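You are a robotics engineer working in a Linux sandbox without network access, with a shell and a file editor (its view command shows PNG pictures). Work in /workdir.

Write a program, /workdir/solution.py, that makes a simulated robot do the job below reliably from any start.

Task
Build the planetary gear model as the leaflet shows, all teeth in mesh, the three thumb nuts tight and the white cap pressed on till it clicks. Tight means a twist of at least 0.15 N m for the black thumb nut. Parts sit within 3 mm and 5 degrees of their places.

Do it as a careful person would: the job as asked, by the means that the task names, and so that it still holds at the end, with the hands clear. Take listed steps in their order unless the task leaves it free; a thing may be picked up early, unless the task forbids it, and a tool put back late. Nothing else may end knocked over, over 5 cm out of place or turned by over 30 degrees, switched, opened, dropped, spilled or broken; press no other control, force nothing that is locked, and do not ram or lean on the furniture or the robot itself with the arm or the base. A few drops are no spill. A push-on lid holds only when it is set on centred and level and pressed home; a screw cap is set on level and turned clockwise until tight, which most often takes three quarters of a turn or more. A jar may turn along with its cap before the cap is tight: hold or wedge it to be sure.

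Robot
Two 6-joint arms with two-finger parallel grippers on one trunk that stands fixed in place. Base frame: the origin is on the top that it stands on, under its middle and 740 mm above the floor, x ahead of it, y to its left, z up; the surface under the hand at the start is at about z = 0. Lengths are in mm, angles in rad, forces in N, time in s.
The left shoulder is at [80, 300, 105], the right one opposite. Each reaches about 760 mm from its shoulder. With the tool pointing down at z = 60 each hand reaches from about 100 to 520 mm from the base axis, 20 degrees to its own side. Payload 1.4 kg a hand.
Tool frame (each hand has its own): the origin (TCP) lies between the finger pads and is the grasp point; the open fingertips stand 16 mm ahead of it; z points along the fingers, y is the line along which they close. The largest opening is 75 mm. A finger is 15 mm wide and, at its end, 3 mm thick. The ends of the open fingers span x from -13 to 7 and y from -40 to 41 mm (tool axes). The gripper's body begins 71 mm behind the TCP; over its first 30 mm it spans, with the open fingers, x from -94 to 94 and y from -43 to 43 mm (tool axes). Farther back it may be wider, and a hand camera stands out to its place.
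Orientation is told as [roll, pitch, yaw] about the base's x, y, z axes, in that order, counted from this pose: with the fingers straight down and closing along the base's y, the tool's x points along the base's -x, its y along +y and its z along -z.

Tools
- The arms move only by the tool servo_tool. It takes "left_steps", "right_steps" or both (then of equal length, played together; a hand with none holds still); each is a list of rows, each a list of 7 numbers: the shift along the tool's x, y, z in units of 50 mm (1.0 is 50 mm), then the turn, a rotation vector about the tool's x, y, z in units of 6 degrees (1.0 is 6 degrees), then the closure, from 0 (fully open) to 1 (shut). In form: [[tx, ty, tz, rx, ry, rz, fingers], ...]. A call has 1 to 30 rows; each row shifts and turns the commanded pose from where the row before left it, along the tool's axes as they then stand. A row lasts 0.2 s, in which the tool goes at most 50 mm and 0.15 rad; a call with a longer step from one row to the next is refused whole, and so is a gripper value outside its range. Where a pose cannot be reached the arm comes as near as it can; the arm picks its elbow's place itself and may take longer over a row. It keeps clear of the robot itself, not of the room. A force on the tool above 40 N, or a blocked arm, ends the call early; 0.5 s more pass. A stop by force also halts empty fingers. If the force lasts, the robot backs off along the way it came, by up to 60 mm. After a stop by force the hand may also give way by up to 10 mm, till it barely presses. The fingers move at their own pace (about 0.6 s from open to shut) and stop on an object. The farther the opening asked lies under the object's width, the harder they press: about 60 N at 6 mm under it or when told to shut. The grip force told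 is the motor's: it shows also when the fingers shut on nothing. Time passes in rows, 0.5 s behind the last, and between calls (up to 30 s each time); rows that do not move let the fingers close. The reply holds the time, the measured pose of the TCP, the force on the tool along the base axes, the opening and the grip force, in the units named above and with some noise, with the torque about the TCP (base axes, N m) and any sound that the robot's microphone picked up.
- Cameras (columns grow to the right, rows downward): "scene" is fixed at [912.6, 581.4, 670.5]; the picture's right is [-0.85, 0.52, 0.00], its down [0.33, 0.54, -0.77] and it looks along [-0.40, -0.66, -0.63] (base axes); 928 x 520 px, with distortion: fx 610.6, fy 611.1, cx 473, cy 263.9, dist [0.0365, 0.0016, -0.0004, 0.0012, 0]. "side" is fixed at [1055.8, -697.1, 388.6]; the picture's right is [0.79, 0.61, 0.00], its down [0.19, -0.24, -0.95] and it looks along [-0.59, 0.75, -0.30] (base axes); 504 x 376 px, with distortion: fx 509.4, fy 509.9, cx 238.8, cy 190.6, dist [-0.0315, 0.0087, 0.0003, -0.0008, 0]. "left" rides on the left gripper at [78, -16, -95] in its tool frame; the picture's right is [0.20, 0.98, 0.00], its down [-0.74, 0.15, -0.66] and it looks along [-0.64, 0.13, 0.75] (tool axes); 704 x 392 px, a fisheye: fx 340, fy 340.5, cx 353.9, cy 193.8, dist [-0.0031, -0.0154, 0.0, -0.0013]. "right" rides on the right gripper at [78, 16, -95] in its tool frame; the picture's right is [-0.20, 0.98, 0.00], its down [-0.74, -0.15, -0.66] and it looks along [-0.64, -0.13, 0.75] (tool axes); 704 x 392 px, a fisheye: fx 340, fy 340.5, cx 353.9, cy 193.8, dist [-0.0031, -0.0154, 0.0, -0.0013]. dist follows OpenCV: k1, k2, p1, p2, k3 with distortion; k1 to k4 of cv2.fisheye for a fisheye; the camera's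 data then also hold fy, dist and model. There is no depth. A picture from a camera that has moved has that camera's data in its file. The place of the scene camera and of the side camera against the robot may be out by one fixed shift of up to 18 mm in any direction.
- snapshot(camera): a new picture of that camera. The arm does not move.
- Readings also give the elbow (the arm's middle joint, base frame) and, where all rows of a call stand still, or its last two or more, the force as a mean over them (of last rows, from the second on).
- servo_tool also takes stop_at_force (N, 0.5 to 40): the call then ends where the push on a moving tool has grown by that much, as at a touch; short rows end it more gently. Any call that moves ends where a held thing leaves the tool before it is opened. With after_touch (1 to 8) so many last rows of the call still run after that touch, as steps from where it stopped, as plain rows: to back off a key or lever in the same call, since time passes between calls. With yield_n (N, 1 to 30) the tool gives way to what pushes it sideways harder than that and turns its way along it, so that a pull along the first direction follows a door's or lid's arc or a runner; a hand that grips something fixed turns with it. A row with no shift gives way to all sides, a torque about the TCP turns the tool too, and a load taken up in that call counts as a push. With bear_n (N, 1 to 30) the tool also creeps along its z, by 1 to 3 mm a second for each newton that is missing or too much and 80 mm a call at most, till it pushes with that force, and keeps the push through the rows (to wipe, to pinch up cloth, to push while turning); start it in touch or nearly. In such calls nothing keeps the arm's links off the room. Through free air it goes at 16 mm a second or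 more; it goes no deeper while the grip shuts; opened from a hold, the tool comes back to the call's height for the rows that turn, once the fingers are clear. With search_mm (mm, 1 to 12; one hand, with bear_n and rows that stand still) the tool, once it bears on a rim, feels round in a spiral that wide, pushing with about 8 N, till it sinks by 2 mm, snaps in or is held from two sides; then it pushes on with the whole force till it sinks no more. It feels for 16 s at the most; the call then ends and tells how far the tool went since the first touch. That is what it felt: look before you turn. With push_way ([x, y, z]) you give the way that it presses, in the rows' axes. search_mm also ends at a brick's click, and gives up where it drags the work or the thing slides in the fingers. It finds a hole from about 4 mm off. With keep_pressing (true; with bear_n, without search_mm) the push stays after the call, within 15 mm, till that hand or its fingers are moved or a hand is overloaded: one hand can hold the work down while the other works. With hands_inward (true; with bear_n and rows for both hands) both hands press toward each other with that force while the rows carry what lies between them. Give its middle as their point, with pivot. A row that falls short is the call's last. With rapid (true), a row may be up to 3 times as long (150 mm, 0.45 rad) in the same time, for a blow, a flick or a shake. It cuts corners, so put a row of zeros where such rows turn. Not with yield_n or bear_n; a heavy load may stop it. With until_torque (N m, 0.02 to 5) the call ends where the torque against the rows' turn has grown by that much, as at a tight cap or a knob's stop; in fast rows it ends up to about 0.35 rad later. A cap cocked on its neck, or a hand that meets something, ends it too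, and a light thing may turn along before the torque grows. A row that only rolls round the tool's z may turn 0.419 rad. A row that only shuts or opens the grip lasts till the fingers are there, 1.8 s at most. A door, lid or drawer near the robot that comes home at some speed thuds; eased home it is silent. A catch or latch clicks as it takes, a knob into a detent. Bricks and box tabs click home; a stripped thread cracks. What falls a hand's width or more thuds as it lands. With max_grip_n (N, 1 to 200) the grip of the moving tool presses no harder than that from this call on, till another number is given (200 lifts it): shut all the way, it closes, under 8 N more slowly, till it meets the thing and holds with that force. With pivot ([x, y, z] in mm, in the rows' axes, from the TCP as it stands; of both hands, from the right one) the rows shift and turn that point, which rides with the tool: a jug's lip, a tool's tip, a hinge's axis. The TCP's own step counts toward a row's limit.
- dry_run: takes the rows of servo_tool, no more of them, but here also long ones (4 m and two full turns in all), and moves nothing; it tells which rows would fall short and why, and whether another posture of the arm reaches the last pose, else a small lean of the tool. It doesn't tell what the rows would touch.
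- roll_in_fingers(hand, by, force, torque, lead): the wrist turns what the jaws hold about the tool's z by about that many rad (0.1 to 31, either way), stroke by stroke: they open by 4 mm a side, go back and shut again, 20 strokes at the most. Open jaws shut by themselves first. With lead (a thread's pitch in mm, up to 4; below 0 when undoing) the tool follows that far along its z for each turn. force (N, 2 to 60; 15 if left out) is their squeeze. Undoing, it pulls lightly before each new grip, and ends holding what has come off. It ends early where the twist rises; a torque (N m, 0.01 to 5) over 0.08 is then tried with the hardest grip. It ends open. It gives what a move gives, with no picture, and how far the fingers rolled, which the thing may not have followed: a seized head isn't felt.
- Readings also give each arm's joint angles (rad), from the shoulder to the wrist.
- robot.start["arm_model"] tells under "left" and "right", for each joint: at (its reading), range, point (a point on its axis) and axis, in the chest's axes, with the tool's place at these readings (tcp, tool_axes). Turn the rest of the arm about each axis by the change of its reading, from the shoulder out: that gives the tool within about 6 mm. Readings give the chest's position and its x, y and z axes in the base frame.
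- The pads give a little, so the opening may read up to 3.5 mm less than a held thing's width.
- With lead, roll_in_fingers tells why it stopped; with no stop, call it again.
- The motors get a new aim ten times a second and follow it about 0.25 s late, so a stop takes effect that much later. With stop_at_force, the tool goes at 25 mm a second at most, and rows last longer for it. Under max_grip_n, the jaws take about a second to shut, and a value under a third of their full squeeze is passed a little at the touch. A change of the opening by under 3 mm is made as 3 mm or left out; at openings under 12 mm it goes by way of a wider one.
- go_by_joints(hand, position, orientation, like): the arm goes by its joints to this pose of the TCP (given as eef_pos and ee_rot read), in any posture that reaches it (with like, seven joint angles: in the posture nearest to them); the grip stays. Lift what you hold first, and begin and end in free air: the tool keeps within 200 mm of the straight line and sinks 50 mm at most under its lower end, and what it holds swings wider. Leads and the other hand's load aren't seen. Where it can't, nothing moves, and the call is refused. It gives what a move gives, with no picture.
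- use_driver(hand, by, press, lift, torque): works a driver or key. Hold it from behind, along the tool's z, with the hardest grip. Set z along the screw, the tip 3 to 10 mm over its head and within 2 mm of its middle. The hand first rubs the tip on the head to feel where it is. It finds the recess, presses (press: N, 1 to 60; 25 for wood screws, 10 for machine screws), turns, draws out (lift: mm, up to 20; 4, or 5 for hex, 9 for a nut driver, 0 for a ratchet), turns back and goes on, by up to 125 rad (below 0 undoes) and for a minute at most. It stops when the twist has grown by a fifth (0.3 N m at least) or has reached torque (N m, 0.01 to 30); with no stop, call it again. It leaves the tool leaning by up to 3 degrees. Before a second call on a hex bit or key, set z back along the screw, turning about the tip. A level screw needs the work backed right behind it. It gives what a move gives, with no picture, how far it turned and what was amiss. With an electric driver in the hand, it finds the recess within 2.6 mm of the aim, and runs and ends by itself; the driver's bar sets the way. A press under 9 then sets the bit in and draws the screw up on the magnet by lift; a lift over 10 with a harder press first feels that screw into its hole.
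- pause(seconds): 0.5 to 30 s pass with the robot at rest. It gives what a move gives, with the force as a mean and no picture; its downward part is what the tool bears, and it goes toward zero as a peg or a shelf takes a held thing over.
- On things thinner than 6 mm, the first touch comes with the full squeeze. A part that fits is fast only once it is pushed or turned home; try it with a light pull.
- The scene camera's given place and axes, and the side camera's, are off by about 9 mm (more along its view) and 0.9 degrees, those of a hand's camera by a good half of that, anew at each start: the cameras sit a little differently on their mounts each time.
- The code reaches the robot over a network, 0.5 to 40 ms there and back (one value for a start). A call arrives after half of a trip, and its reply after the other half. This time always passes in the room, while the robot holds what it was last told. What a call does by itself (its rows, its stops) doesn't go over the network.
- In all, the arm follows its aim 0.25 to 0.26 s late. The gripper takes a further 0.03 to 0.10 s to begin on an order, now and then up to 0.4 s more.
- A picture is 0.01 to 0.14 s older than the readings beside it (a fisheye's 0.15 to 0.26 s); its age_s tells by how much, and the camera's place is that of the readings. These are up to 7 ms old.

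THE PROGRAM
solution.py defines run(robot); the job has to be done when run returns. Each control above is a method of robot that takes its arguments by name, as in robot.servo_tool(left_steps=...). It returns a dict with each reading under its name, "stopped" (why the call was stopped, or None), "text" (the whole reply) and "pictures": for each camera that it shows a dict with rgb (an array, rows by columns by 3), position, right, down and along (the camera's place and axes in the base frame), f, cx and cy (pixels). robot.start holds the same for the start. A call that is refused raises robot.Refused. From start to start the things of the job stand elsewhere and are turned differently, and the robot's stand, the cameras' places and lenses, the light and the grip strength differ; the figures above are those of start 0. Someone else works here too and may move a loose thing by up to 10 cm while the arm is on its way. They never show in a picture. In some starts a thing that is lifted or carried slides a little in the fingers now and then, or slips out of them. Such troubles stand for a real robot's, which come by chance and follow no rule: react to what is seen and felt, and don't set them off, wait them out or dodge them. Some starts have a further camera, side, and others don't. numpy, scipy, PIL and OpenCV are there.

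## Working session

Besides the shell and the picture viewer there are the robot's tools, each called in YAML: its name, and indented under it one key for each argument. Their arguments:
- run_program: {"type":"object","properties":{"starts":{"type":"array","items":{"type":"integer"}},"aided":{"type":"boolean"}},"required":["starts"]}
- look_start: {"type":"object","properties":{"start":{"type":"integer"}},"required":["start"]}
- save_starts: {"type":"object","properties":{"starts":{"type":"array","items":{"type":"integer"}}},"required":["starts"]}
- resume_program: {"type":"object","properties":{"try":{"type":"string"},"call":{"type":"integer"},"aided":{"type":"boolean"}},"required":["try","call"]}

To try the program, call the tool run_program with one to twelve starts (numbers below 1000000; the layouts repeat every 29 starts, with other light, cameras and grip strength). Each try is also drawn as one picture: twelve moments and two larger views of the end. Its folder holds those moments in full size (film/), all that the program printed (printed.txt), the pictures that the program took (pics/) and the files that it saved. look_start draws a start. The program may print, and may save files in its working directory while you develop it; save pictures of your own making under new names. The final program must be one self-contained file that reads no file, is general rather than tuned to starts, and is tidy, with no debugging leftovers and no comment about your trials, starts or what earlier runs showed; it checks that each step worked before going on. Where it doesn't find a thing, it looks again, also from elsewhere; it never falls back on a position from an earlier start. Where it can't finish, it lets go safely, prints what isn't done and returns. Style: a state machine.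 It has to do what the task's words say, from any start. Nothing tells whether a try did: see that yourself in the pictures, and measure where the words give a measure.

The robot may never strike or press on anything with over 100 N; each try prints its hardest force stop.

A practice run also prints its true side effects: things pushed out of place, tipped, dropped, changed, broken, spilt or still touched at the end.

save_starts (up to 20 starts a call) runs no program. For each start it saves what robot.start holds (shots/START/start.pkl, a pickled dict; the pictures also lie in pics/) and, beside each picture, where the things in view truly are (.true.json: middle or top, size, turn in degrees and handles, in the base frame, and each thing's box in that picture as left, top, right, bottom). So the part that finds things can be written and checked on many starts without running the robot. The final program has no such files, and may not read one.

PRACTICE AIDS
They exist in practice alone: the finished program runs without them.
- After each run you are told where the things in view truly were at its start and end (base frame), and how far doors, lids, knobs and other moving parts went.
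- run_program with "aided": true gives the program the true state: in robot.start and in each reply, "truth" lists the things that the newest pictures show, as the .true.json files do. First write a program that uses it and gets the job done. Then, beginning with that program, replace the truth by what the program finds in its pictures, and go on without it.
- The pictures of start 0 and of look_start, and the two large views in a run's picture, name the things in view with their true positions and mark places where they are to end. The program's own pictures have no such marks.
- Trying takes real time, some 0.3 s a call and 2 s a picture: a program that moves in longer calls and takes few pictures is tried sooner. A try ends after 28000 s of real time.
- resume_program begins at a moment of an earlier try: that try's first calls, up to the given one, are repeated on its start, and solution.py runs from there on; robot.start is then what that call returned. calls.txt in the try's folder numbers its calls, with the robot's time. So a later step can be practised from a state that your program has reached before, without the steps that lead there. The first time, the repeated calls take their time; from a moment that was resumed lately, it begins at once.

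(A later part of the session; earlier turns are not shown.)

```bash
cd /workdir; cat src/e_parts.py src/f_builder.py; cat dev/dv.py
```

```text
# ---------------------------------------------------------------- the kit

BOARD = 9.0               # the kit board's thickness; it lies on the top that the robot stands on


class Part:
    """One kind of part.

    The fingers close on it at hold (in its own frame, their tips' lowest point), where it is width
    wide; radius and height bound it, and it lies rest above the board.
    """

    def __init__(self, name, shape, blob, radius, height, width, hold, squeeze=50, rest=0.0):
        self.name, self.shape, self.blob, self.radius, self.height = name, shape, blob, radius, height
        self.width, self.hold, self.squeeze, self.rest = width, np.array(hold, float), squeeze, rest


CARRIER_BLOB = Blob(135, [ring_edge(12, 6)] + repeated([line_edge((-16, 0, 6), (-40, 0, 6), 4)], 3),
                    repeated([ring_edge(36, 3, arc=(-25 * DEG, 25 * DEG))], 3), 0.15, 3)
A_BEARING = Part("bearing", BEARING, Blob(2, [ring_edge(10, 8)], [ring_edge(21, 6)], 0.06), 14, 8, 28, (0, 0, -0.5))
THE_SUN = Part("sun gear", SUN, Blob(47, [ring_edge(16, 15)], [ring_edge(42, 8)], 0.2), 25.5, 60, 50.5, (0, 0, 3))
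A_PLANET = Part("planet gear", PLANET, Blob(198, [ring_edge(16, 15)], [ring_edge(38, 8)], 0.1), 25.5, 17, 50.5,
                (0, 0, 3))
THE_RING = Part("ring gear", RING, Blob(354, [ring_edge(73, 15)], [ring_edge(40, 8), ring_edge(102, 8)], 0.2),
                78, 19, 13, (0, 71.5, 3))
THE_CARRIER = Part("carrier", CARRIER, CARRIER_BLOB, 54, 6, 13, (-27, 0, -1), rest=8)
A_NUT = Part("thumb nut", NUT, Blob("black", [ring_edge(7, 10)], [ring_edge(25, 7)], 0.25), 12, 14, 24, (0, 0, 3))
THE_WHEEL = Part("hand wheel", WHEEL, Blob(22, [ring_edge(22, 9)], [ring_edge(42, 6)], 0.2), 27, 14, 54, (0, 0, 3))
THE_CAP = Part("white cap", CAP, Blob("white", [ring_edge(6, 9)], [ring_edge(22, 7)], 0.4), 10, 14, 20, (0, 0, 3), 35)
PARTS = [A_BEARING, THE_SUN, A_PLANET, THE_RING, THE_CARRIER, A_NUT, THE_WHEEL, THE_CAP]


class Job:
    """One part to be fitted on the plate, at the slot (x, y), till its underside is at the height seat.

    On its way down it passes gates: (height, play) where it meets a pin's tip, a shoulder or teeth.
    The hand's heading at the slot is free, or one of headings (in the plate's frame).
    """

    def __init__(self, part, slot, gates, seat, pushes, twist=5 * DEG, headings=None):
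        self.part, self.slot, self.gates, self.seat = part, np.array(slot), gates, seat
        self.pushes, self.twist, self.headings = pushes, twist, headings
        self.failures = 0

    def at(self, height, yaw=0.0):
        return upright((*self.slot, height), yaw)


def leaflet_steps():
    """The leaflet's steps; the jobs within one step may be done in any order."""
    centre, firm, light = (0, 0), (22, 24, 32, 38), (6, 12, 22)
    bearing_top, gear_top, hex_top, shaft_top = SEAT + 8, SEAT + 17, SEAT + 50, SEAT + 60
    return [
        [Job(A_BEARING, centre, [(CENTRE_TOP, 0.4)], SEAT, firm)]
        + [Job(A_BEARING, at, [(STUD_TOP, 1.5), (SHOULDER, 0.4)], SEAT, firm) for at in STUDS],
        [Job(THE_SUN, centre, [(CENTRE_TOP, 1.0), (bearing_top, 0.4)], SEAT, light + firm)],
        [Job(A_PLANET, at, [(STUD_TOP, 1.5), (gear_top, 0.4), (bearing_top, 0.4)], SEAT, light + firm, 1.2 * DEG,
             np.arctan2(at[1], at[0]) + np.r_[-30:31:6, 150:211:6] * DEG) for at in (STUDS[1], STUDS[2], STUDS[0])],
        [Job(THE_RING, centre, [(gear_top, 0.5)], 0, light, 0.5 * DEG, np.arange(30, 360, 120) * DEG)],
        [Job(THE_CARRIER, centre, [(shaft_top, 1.5), (hex_top, 0.4), (STUD_TOP, 0.4)], SHOULDER, light, 0.5 * DEG,
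             np.arange(0, 360, 120) * DEG)],
        [Job(A_NUT, at, [(STUD_TOP, 0.6)], STUD_TOP - 7, light[:1]) for at in (STUDS[0], STUDS[2], STUDS[1])],
        [Job(THE_WHEEL, centre, [(shaft_top, 1.0), (hex_top, 0.4)], hex_top - 14, light, 2 * DEG)],
        [Job(THE_CAP, centre, [(shaft_top, 0.4)], hex_top, firm)],
    ]


# ---------------------------------------------------------------- the work, as a state machine

TRAVEL = 110.0            # at this height of the TCP, what the fingers hold clears everything on the board
ASIDE = 130.0             # how far the leaflet is slid out of the working arm's way
FEELS = [(0, 0, 0), (0, 0, 0), (-1, 0, 0), (1, 0, 0), (0, 0, 1.5), (0, 0, -1.5), (-2, 0, 0), (2, 0, 0), (0, 1, 0), (0, -1, 0)]
STROKE = 155.0            # the longest slide with one pinch
SLOPE = (LEAFLET_TOP - LEAFLET_FOOT) / norm(LEAFLET_TOP - LEAFLET_FOOT)


def hand_pose(place, heading, lean):
    return frame(place, hand_axes(heading * DEG, lean * DEG))


def heading_of(tool):
    return np.arctan2(-tool[0, 1], tool[1, 1])


def grasp_pose(part, middle, heading, lean):
    """The tool's pose for holding the part whose underside's middle is given."""
    axes = hand_axes(heading, lean)
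    return frame(carry(upright(middle, heading), part.hold - (3, 0, 0)) - axes @ FINGERTIP, axes)


def on_level(pose, eye, height):
    """The upright pose at the given height that lies on the line of sight to the pose."""
    way = pose[:3, 3] - eye
    return upright(eye + way * (height - eye[2]) / way[2], yaw_of(pose))


class Builder:
    """Each state is a method that returns the next state."""

    def __init__(self, robot):
        self.robot = robot
        self.arms = [Arm(robot, "right"), Arm(robot, "left")]
        self.arm = None
        self.steps = leaflet_steps()
        self.built = []           # (part, pose on the plate)
        self.loose = []           # (part, pose) of what waits on the board
        self.plate = self.scene_camera = self.leaflet = self.leaflet_home = None
        self.gate = self.misses = 0
        self.job = self.spot = self.lean = self.held = self.yaw = self.base = None

    # -- the fixed camera

    def scene(self):
        return View(self.robot.snapshot(camera="scene")["pictures"]["scene"], self.scene_camera)

    def standing(self):
        return [(part.shape, self.plate @ pose) for part, pose in self.built]

    def survey(self):
        """Finds the plate, which from then on is the anchor for all cameras and both arms."""
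        view = self.scene()
        spots = view.scan(PLATE_BLOB, np.array([450, 0, BOARD + PLATE_TOP]), (200, 320), 8, 100)
        fits = [view.track(PLATE, spot @ upright((0, 0, 0), turn), spread(6, 8, DEG, 5 * DEG))
                for spot in spots[:2] for turn in np.arange(4) * np.pi / 2]
        if not fits or max(fit.support for fit in fits) < 0.7:
            raise Trouble("the plate is not in the scene picture")
        seen = max(fits, key=lambda fit: fit.support).pose
        self.plate = on_level(seen, view.pose[:3, 3], BOARD + PLATE_TOP)
        self.scene_camera = self.plate @ inv(seen) @ view.pose
        return self.calibrate

    def calibrate(self):
        """Shows each hand's camera its own fingers and then the plate from several sides."""
        for arm in self.arms:
            s = arm.outwards
            arm.move(hand_pose((330, s * 400, 130), s * 20, 0), hand_pose((250, s * 450, 80), s * 38, -5))
            if not (arm.find_fingers() or arm.find_fingers()):
                raise Trouble(f"the {arm.side} camera does not show the fingers")
            arm.move(hand_pose((330, s * 400, 140), s * 20, 10))
            for x, y, z, heading, lean in ((420, 220, 110, 60, 28), (470, 190, 105, 85, 33), (380, 180, 120, 45, 23)):
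                arm.move(hand_pose((x, s * y, z), -s * heading, lean))
                arm.find_plate(arm.look(), self.plate)
            arm.move(hand_pose((400, s * 300, 140), 0, 15))
            arm.fold(PARKED)
        self.leaflet = self.leaflet_home = self.find_leaflet(self.scene())
        return self.take_stock

    def find_leaflet(self, view, near=None):
        guesses = [near] if near is not None else view.scan(LEAFLET_BLOB, np.array([280, 0, 0]), (96, 240), 8, 60)[:3]
        fits = [view.track(LEAFLET, guess, spread(10, 4, 0.7 * DEG, 3 * DEG), tries=3) for guess in guesses]
        if not fits or max(fit.support for fit in fits) < 0.6:
            if near is None:
                raise Trouble("the leaflet is not in the scene picture")
            return self.find_leaflet(view)
        return on_level(max(fits, key=lambda fit: fit.support).pose, view.pose[:3, 3], 0)

    def is_free(self, part, pose, others):
        """Whether the part could lie there, beside the plate and the other (part, pose) pairs."""
        return (np.abs(carry(inv(self.plate), pose[:3, 3])[:2]).max() > 88 + part.radius
                and all(norm(pose[:2, 3] - place[:2, 3]) > part.radius + other.radius - 8 for other, place in others))

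    def take_stock(self):
        """Notes where the parts that are still wanted lie."""
        view, self.loose = self.scene(), []
        for part in sorted(PARTS, key=lambda part: -part.radius):
            wanted = sum(job.part is part for step in self.steps for job in step)
            middle = np.r_[self.plate[:2, 3] + (25, 0), BOARD + part.rest]
            spots = view.scan(part.blob, middle, (175, 480), 3 if part.radius < 20 else 5, 2 * part.radius)
            self.loose += [(part, spot) for spot in spots if self.is_free(part, spot, self.loose)][:wanted]
        return self.choose_job

    # -- the leaflet's stand, which is in the way of either arm

    def slide_leaflet(self, arm, goal):
        """Pinches the leaflet's top edge and slides its stand along the board to the goal."""
        s = arm.outwards
        arm.fold(ACROSS)
        self.leaflet = self.find_leaflet(self.scene(), self.leaflet)
        way = np.clip(goal[1, 3] - self.leaflet[1, 3], -STROKE, STROKE)
        goal = frame((0, self.leaflet[1, 3] + way - goal[1, 3], 0)) @ goal
        along = s * 35 - way / 2 - self.leaflet[1, 3]
        pinch = frame(LEAFLET_TOP - 10 * SLOPE + (0, np.clip(along, -150, 150), 0),
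                      turned([0, np.arctan2(SLOPE[0], SLOPE[2]), 0]) @ hand_axes(-s * 90 * DEG, 35 * DEG))
        arm.move(self.leaflet @ frame(65 * SLOPE) @ pinch)
        arm.move(self.leaflet @ pinch, stride=15)
        arm.settle(self.leaflet @ pinch, 3, (-3, 3), 2 * DEG, 2 * DEG, tries=4)
        arm.grip(0, 40)
        if arm.opening > 1.2:
            self.leaflet = self.find_leaflet(self.scene(), self.leaflet)
            pinch = inv(self.leaflet) @ arm.tool
            ahead = frame((0, self.leaflet[1, 3] - goal[1, 3], 0)) @ goal
            arm.move(raised(ahead @ pinch, 4), raised(goal @ pinch, 4), goal @ pinch, stride=10)
            self.leaflet = goal
        arm.grip(OPEN)
        arm.move(frame(65 * SLOPE) @ arm.tool, stride=15)
        arm.play([np.r_[ACROSS, FOLDED[1:]]])
        arm.fold(0)
        self.leaflet = self.find_leaflet(self.scene(), self.leaflet)

    def bring_leaflet(self, arm, y):
        goal = upright((self.leaflet_home[0, 3] + 12, y, 0), yaw_of(self.leaflet_home))
        for _ in range(4):
            if norm(self.leaflet[:2, 3] - goal[:2, 3]) > 22:
                self.slide_leaflet(arm, goal)
        if norm(self.leaflet[:2, 3] - goal[:2, 3]) > 30:
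            raise Trouble("the leaflet's stand does not slide")

    def withdraw(self, swing):
        """Takes the working arm up and away from the board."""
        arm = self.arm
        arm.travel(hand_pose((400, arm.outwards * 300, 150), 0, 15), TRAVEL + 15, OPEN)
        arm.fold(swing)

    def change_arms(self):
        """Parks one arm and makes room for the other, which then learns its errors close to the plate."""
        if self.arm:
            self.withdraw(PARKED)
        arm = self.arm = self.arm_for(self.spot)
        s = arm.outwards
        self.bring_leaflet(arm, -s * ASIDE)
        arm.fold(0)
        arm.play([arm.joints_for(hand_pose((400, s * 300, 150), 0, 15))])
        if not self.built or arm.cover[0, 0] > 9:
            for x, y, z, heading, lean in ((0, 0, 115, 35, 30), (30, 45, 110, -10, 30), (-10, 0, 110, 70, 33)):
                arm.move(arm.eased(hand_pose((*self.plate[:2, 3] + (x, s * y), z), -s * heading, lean)))
                arm.find_plate(arm.look(), self.plate, self.standing())
        return self.find_part

    # -- choosing, finding and taking a part

    def arm_for(self, spot):
        return self.arms[int(spot[1, 3] > self.plate[1, 3])]

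    def choose_job(self):
        self.steps = [step for step in self.steps if step]
        if not self.steps:
            return self.tidy_up
        part = self.steps[0][0].part
        spots = [spot for other, spot in self.loose if other is part]
        if not spots:
            raise Trouble(f"no {part.name} is to be seen")
        self.spot = min(spots, key=lambda spot: (self.arm_for(spot) is not (self.arm or self.arms[0]),
                                                 norm(spot[:2, 3] - self.plate[:2, 3])))
        self.loose = [(other, spot) for other, spot in self.loose if spot is not self.spot]
        arm = self.arm_for(self.spot)
        self.job = self.steps[0][0]
        if part is A_BEARING:
            self.job = min(self.steps[0], key=lambda job: norm(carry(self.plate, (*job.slot, 0)) - arm.pivots[0]))
        return self.find_part if arm is self.arm else self.change_arms

    def slot_heading(self):
        """The hand's heading at the slot: of those that the job allows, the nearest to the arm's own."""
        bearing = self.arm.bearing_to(carry(self.plate, (*self.job.slot, 0)))
        if self.job.headings is None:
            return bearing
        turns = wrap(self.job.headings + yaw_of(self.plate) - bearing)
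        return bearing + turns[np.abs(turns).argmin()]

    def pick_heading(self):
        bearing = self.arm.bearing_to(self.spot[:3, 3])
        if self.job.part is THE_CARRIER:
            return bearing + wrap(yaw_of(self.spot) - bearing, 120 * DEG)
        return bearing

    def least_lean(self):
        """The least lean of the fingers at which the arm has room both at the part and at its slot."""
        job, heading = self.job, self.slot_heading()
        swing = {A_NUT: 30, THE_WHEEL: 30, A_PLANET: 9}.get(job.part, 4) * DEG
        top = carry(self.plate, (*job.slot, job.gates[0][0] + 4))
        poses = [(self.spot[:3, 3] + 10 * UP, self.pick_heading()), (top, heading - swing), (top, heading + swing)]
        for lean in np.arange(20, 45) * DEG:
            if all(self.arm.room(grasp_pose(job.part, place, way, lean)) > 0.14 for place, way in poses):
                return lean
        raise Trouble(f"the {job.part.name} is out of the {self.arm.side} arm's reach")

    def grasp_at(self, height):
        return raised(grasp_pose(self.job.part, self.spot[:3, 3], self.pick_heading(), self.lean), height)

    def find_part(self):
        """Looks for the part from above the place where it was last seen."""
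        arm, part = self.arm, self.job.part
        self.lean = self.least_lean()
        arm.travel(self.grasp_at(50), TRAVEL, OPEN)
        view = arm.look()
        spots = view.scan(part.blob, np.r_[self.spot[:2, 3], BOARD + part.rest], (129, 129), 3, 2 * part.radius)
        for spot in sorted(spots, key=lambda spot: norm(spot[:3, 3] - self.spot[:3, 3])):
            fit = view.track(part.shape, spot, spread(4, 3, 0.4 * DEG, 5 * DEG), turn_known=part is THE_CARRIER)
            if fit.support > 0.5 and self.is_free(part, fit.pose, []):
                moved = norm(fit.pose[:2, 3] - self.spot[:2, 3])
                self.spot = upright(fit.pose[:3, 3], yaw_of(fit.pose))
                return self.take_part if moved < 20 else self.find_part
        raise Trouble(f"the {part.name} is not where it was")

    def take_part(self):
        arm, part = self.arm, self.job.part
        arm.move(self.grasp_at(14), stride=10, opening=min(OPEN, part.width + 22))
        fit = arm.look().track(part.shape, self.spot, spread(2, 2, 0.4 * DEG, 2 * DEG))
        if fit.support < 0.5:
            return self.find_part
        self.spot = upright(fit.pose[:3, 3], yaw_of(fit.pose))
        arm.move(self.grasp_at(6), stride=4)
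        if part.hold[2] > 0 or part.rest:
            arm.settle(self.grasp_at(0), 1.2, (-1, 1), yaw=2 * DEG, point=FINGERTIP)
        else:
            arm.settle(self.grasp_at(0), 1.2, (1, 7), yaw=2 * DEG, point=FINGERTIP)
            arm.lower(1 - arm.miss(self.grasp_at(0), arm.joints)[0][2], 1)
        self.held = inv(arm.tool) @ self.spot
        arm.grip(0, part.squeeze)
        arm.move(raised(arm.tool, 12), stride=6)
        self.see_held(arm.look(), 2.5)
        return self.carry_part

    def see_held(self, view, doubt):
        """Measures how the part sits in the fingers."""
        arm, part = self.arm, self.job.part
        if abs(arm.opening + 1 - part.width) < 4:
            for size in (doubt, 3 * doubt):
                fit = view.track(part.shape, arm.tool @ self.held, spread(size, size, size * DEG, 2 * size * DEG),
                                 [(PLATE, self.plate)] + self.standing())
                if fit.support > 0.5:
                    self.held = inv(arm.tool) @ fit.pose
                    return
        raise Trouble(f"the {part.name} is not in the fingers")

    # -- fitting it

    def tool_for(self, height, turn=0.0):
        """The tool's pose that has the held part at this height above its slot."""
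        return self.base @ self.job.at(height, self.yaw + turn) @ inv(self.held)

    def offset(self):
        """Where the held part is: off the slot's axis (x, y) and above the plate (z)."""
        return carry(inv(self.base), (self.arm.tool @ self.held)[:3, 3]) - (*self.job.slot, 0)

    def sight(self):
        """Measures the plate and the held part in one picture."""
        arm, view = self.arm, self.arm.look()
        fit = arm.find_plate(view, self.plate, self.standing() + [(self.job.part.shape, arm.tool @ self.held)])
        if fit is None:
            raise Trouble("the plate does not show in the hand's picture")
        self.base = fit.pose
        self.see_held(view, 1)
        return view

    def free_yaw(self):
        """The part's turn on the plate when the hand has its heading at the slot."""
        tool = self.base @ inv(self.held)
        return wrap(self.slot_heading() - heading_of(tool))

    def carry_part(self):
        self.base = self.plate
        self.yaw = self.free_yaw()
        self.arm.travel(self.tool_for(max(self.job.gates[0][0], STUD_TOP) + 14), TRAVEL)
        view = self.sight()
        self.yaw = self.meshing_yaw(view, self.free_yaw())
        self.gate, self.misses = 0, 0
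        return self.line_up

    def gear_yaw(self, view, index):
        """Measures the turn of a gear that is on the plate."""
        part, pose = self.built[index]
        others = [(PLATE, self.base), (self.job.part.shape, self.arm.tool @ self.held)]
        others += [(other.shape, self.base @ place) for other, place in self.built if place is not pose]
        fit = view.track(part.shape, self.base @ pose, spread(0.4, 0.4, 0.3 * DEG, DEG), others, False, 0)
        return yaw_of(inv(self.base) @ fit.pose)

    def meshing_yaw(self, view, yaw):
        """The turn nearest to the given one at which the held part fits those on the plate."""
        part, kinds = self.job.part, [part for part, _ in self.built]
        if part is A_PLANET and THE_SUN in kinds:
            return yaw + wrap(-self.gear_yaw(view, kinds.index(THE_SUN)) - yaw, 24 * DEG)
        if part is THE_RING:
            phases = [np.exp(15j * self.gear_yaw(view, k)) for k, kind in enumerate(kinds) if kind is A_PLANET]
            return yaw + wrap(np.angle(sum(phases)) / 45 + 4 * DEG - yaw, 8 * DEG)
        if part is THE_CARRIER:
            return yaw + wrap(-yaw, 120 * DEG)
        if part is THE_WHEEL:
            return yaw + wrap(self.gear_yaw(view, kinds.index(THE_SUN)) - yaw, 60 * DEG)
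        return yaw

    def line_up(self):
        """Brings the part to hover just over the next gate, by sight."""
        arm, (height, play) = self.arm, self.job.gates[self.gate]
        if self.offset()[2] > height + 13:
            arm.move(self.tool_for(height + 7), stride=5)
            self.sight()
        feel = FEELS[self.misses % len(FEELS)]
        aside = frame(turned(heading_of(arm.tool) * UP) @ (*feel[:2], 0))
        for _ in range(4):
            goal = aside @ self.tool_for(height, feel[2] * self.job.twist)
            arm.settle(goal, play, (1, 4 + 2 * play), yaw=self.job.twist, point=self.held[:3, 3])
            if play > 0.9:
                break
            self.sight()
            miss = arm.miss_below(aside @ self.tool_for(height), self.held[:3, 3])[0]
            if norm(miss[:2]) < play + 0.2:
                break
        return self.pass_gate

    def pass_gate(self):
        """Lowers the part with a light push; where it stays on top, it is tried again a little to one side."""
        arm, height = self.arm, self.job.gates[self.gate][0]
        arm.lower(self.offset()[2] - height + 3, 3)
        arm.relax()
        self.sight()
        if self.offset()[2] > height - 1.8:
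            self.misses += 1
            if self.misses >= len(FEELS):
                raise Trouble(f"the {self.job.part.name} does not go on")
            return self.line_up
        self.gate, self.misses = sum(self.offset()[2] < level - 1.8 for level, _ in self.job.gates), 0
        return self.line_up if self.gate < len(self.job.gates) else self.push_home

    def push_home(self):
        arm, job = self.arm, self.job
        for force in job.pushes:
            arm.press(self.tool_for(job.seat), carry(self.base, (*job.slot, job.seat)), force)
            self.sight()
            if self.offset()[2] < job.seat + 1:
                break
        return self.screw_nut if job.part is A_NUT else self.let_go

    def screw_nut(self):
        return self.let_go

    def let_go(self):
        arm, job = self.arm, self.job
        pose = arm.tool @ self.held
        arm.grip(job.part.width + 10)
        arm.move(arm.eased(raised(arm.tool, 25)), stride=6)
        view = arm.look()
        fit = arm.find_plate(view, self.plate, self.standing() + [(job.part.shape, pose)])
        self.base = fit.pose if fit else self.base
        fit = view.track(job.part.shape, pose, spread(1, 2, DEG, 3 * DEG), [(PLATE, self.base)] + self.standing())
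        self.built.append((job.part, inv(self.base) @ fit.pose))
        self.steps[0].remove(job)
        return self.choose_job

    # -- the end

    def tidy_up(self):
        """Puts the leaflet back and takes the hands away."""
        self.withdraw(0)
        self.bring_leaflet(self.arm, self.leaflet_home[1, 3])
        self.arm.fold(PARKED)
import sys,os,pickle,time,glob,io; sys.path.insert(0,'/workdir/dev')
import sol
from sol import *
np.set_printoptions(precision=2,suppress=True,linewidth=200)
NAMES={id(v):k for k,v in vars(sol).items() if isinstance(v,(Shape,Part,Blob))}
def pp(T): return '%s r%s'%(T[:3,3],turn_of(T[:3,:3])/DEG)
def sd(c): return np.sqrt(np.diag(c))/np.array([1,1,1,DEG,DEG,DEG])
def errs(a): return '%s %s | %s %s'%(a.errors[:3],a.errors[3:9]/DEG,a.errors[9:12],a.errors[12:]/DEG)
class P(pickle.Pickler):
    def persistent_id(s,o):
        if isinstance(o,Log): return 'robot'
        return NAMES.get(id(o))
class U(pickle.Unpickler):
    robot=None
    def persistent_load(s,k): return s.robot if k=='robot' else getattr(sol,k)
def dump(o,f): P(f).dump(o); f.flush()
def load(f,robot=None):
    u=U(open(f,'rb') if isinstance(f,str) else f); u.robot=robot; return u.load()
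def loadall(name):
    out=[]
    with open(name,'rb') as f:
        while True:
            try: out.append(load(f))
            except (EOFError,pickle.UnpicklingError): return out
class Log:
    """wraps the robot, keeps every reply (without pixels)"""
    def __init__(s,robot,n=0,budget=1e9):
        s.r=robot; s.start=robot.start; s.Refused=robot.Refused; s.f=open('log.pkl','wb'); s.n=n; s.t0=time.time(); s.budget=budget; s.time=0; s.truth=None
    def __getattr__(s,name):
        if name.startswith('__'): raise AttributeError(name)
        def f(**kw):
            if time.time()-s.t0>s.budget: raise SystemError('dev budget')
            t=time.time(); o=getattr(s.r,name)(**kw); s.n+=1; s.time=o.get('time_s',s.time); s.truth=o.get('truth',s.truth)
            e={k:v for k,v in o.items() if k!='pictures'}; e['real']=time.time()-t
            dump((s.n,name,kw,e),s.f)
            for l in o.get('text','').split('\n'):
                if name!='snapshot' and l.strip() and not l.startswith(('left_','right_','time_s','chest','left joints','right joints','stops so','truth')): print('  [%d] %s'%(s.n,l[:220]))
            for p in o.get('pictures',{}).values(): p['call']=s.n
            return o
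        return f
FITS=[None]
def hook():
    FITS[0]=open('fits.pkl','wb'); os.makedirs('im',exist_ok=True)
    init,track,blank=View.__init__,View.track,View.blank_fingers
    def i2(s,pic,pose=None):
        init(s,pic,pose); s.call=pic.get('call',0); s.meta={k:v for k,v in pic.items() if k!='rgb'}; s.fingers=None
        cv2.imwrite('im/%04d.png'%s.call,np.asarray(pic['rgb'])[...,::-1])
    def b2(s,tool,opening): blank(s,tool,opening); s.fingers=(inv(s.pose)@tool,opening)
    def t2(s,shape,pose,cover,others=(),*a,**k):
        f=track(s,shape,pose,cover,others,*a,**k)
        dump(dict(call=s.call,meta=s.meta,cam=s.pose,fingers=s.fingers,shape=shape if id(shape) in NAMES else None,start=pose,cover=cover,others=[o for o in others if id(o[0]) in NAMES],args=(a,k),fit=f),FITS[0])
        d=step_between(pose,f.pose); print('    #%d %s %.2f/%d %s d%s %s'%(s.call,NAMES.get(id(shape),'?'),f.support,f.count,f.pose[:3,3],d[:3],d[3:]/DEG)); return f
    View.__init__,View.track,View.blank_fingers=i2,t2,b2
    settle=Arm.settle
    def s2(a,goal,*x,**k):
        n=a.robot.n; ok=settle(a,goal,*x,**k); m=a.miss_below(goal,k.get('point',np.zeros(3)))[0]; print('    settle',ok,a.robot.n-n,m[:3],m[3:]/DEG,'q2 %.2f'%a.joints[2]); return ok
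    Arm.settle=s2
    sight=Builder.sight
    def g2(b,*x,**k):
        v=sight(b,*x,**k); T=inv(b.base)@b.arm.tool@b.held; print('   => %d off'%b.robot.n,b.offset(),'tip',T[:2,2]/DEG,'yaw %.1f'%(wrap(yaw_of(T)-b.yaw)/DEG),'F',b.arm.force,'w',b.arm.opening,truth(b)); return v
    Builder.sight=g2
def truth(b):
    tr=b.robot.truth
    if not tr or b.job is None: return ''
    base=[t for t in tr if 'base' in t['name']]; key={'hand wheel':'wheel','white cap':'cap','carrier':'carrier'}.get(b.job.part.name,b.job.part.name)
    c=[t for t in tr if key in t['name']]
    if not c or not base: return ''
    B=np.array(base[0]['centre']); s=B[:2]+b.job.slot; t=min(c,key=lambda t:norm(t['centre'][:2]-s))
    return 'TRUE %s z %.1f yaw %s tilt %s base %s'%(t['centre'][:2]-s,t['foot_top_z'][0]-base[0]['foot_top_z'][0]-PLATE_TOP,t['yaw'],t['tilt'],B)
def viewof(run,r):
    pic=dict(r['meta']); pic['rgb']=cv2.imread('%s/im/%04d.png'%(run,r['call']))[...,::-1]; v=View(pic,r['cam'])
    if r['fingers'] is not None: v.blank_fingers(r['cam']@r['fingers'][0],r['fingers'][1])
    return v
def drive(robot,setup=None,ckpt=None,budget=1e9,state=None,stop=None):
    r=Log(robot,budget=budget); hook(); os.makedirs('ck',exist_ok=True)
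    if ckpt: r.n,name,b=load(ckpt,r); st=getattr(b,state or name)
    else: b=Builder(r); st=b.survey
    if setup: setup(b)
    try:
        while st:
            with open('ck/%04d_%s.pkl'%(r.n,st.__name__),'wb') as f: dump((r.n,st.__name__,b),f)
            print('## %d %s %s t=%.0f real=%.0f'%(r.n,st.__name__,'%s %s'%(b.job.part.name,b.job.slot) if b.job else '',r.time,time.time()-r.t0),flush=True)
            if stop and stop(b,st.__name__): break
            st=b.advance(st) if hasattr(b,'advance') else st()
    except Exception as e:
        import traceback; print(traceback.format_exc()[-500:])
    print('END call',r.n,'t=%.0f real=%.0f'%(r.time,time.time()-r.t0)); print(' '*1500)
    return b
def startno(): return int(os.getcwd().split('start')[-1])
```

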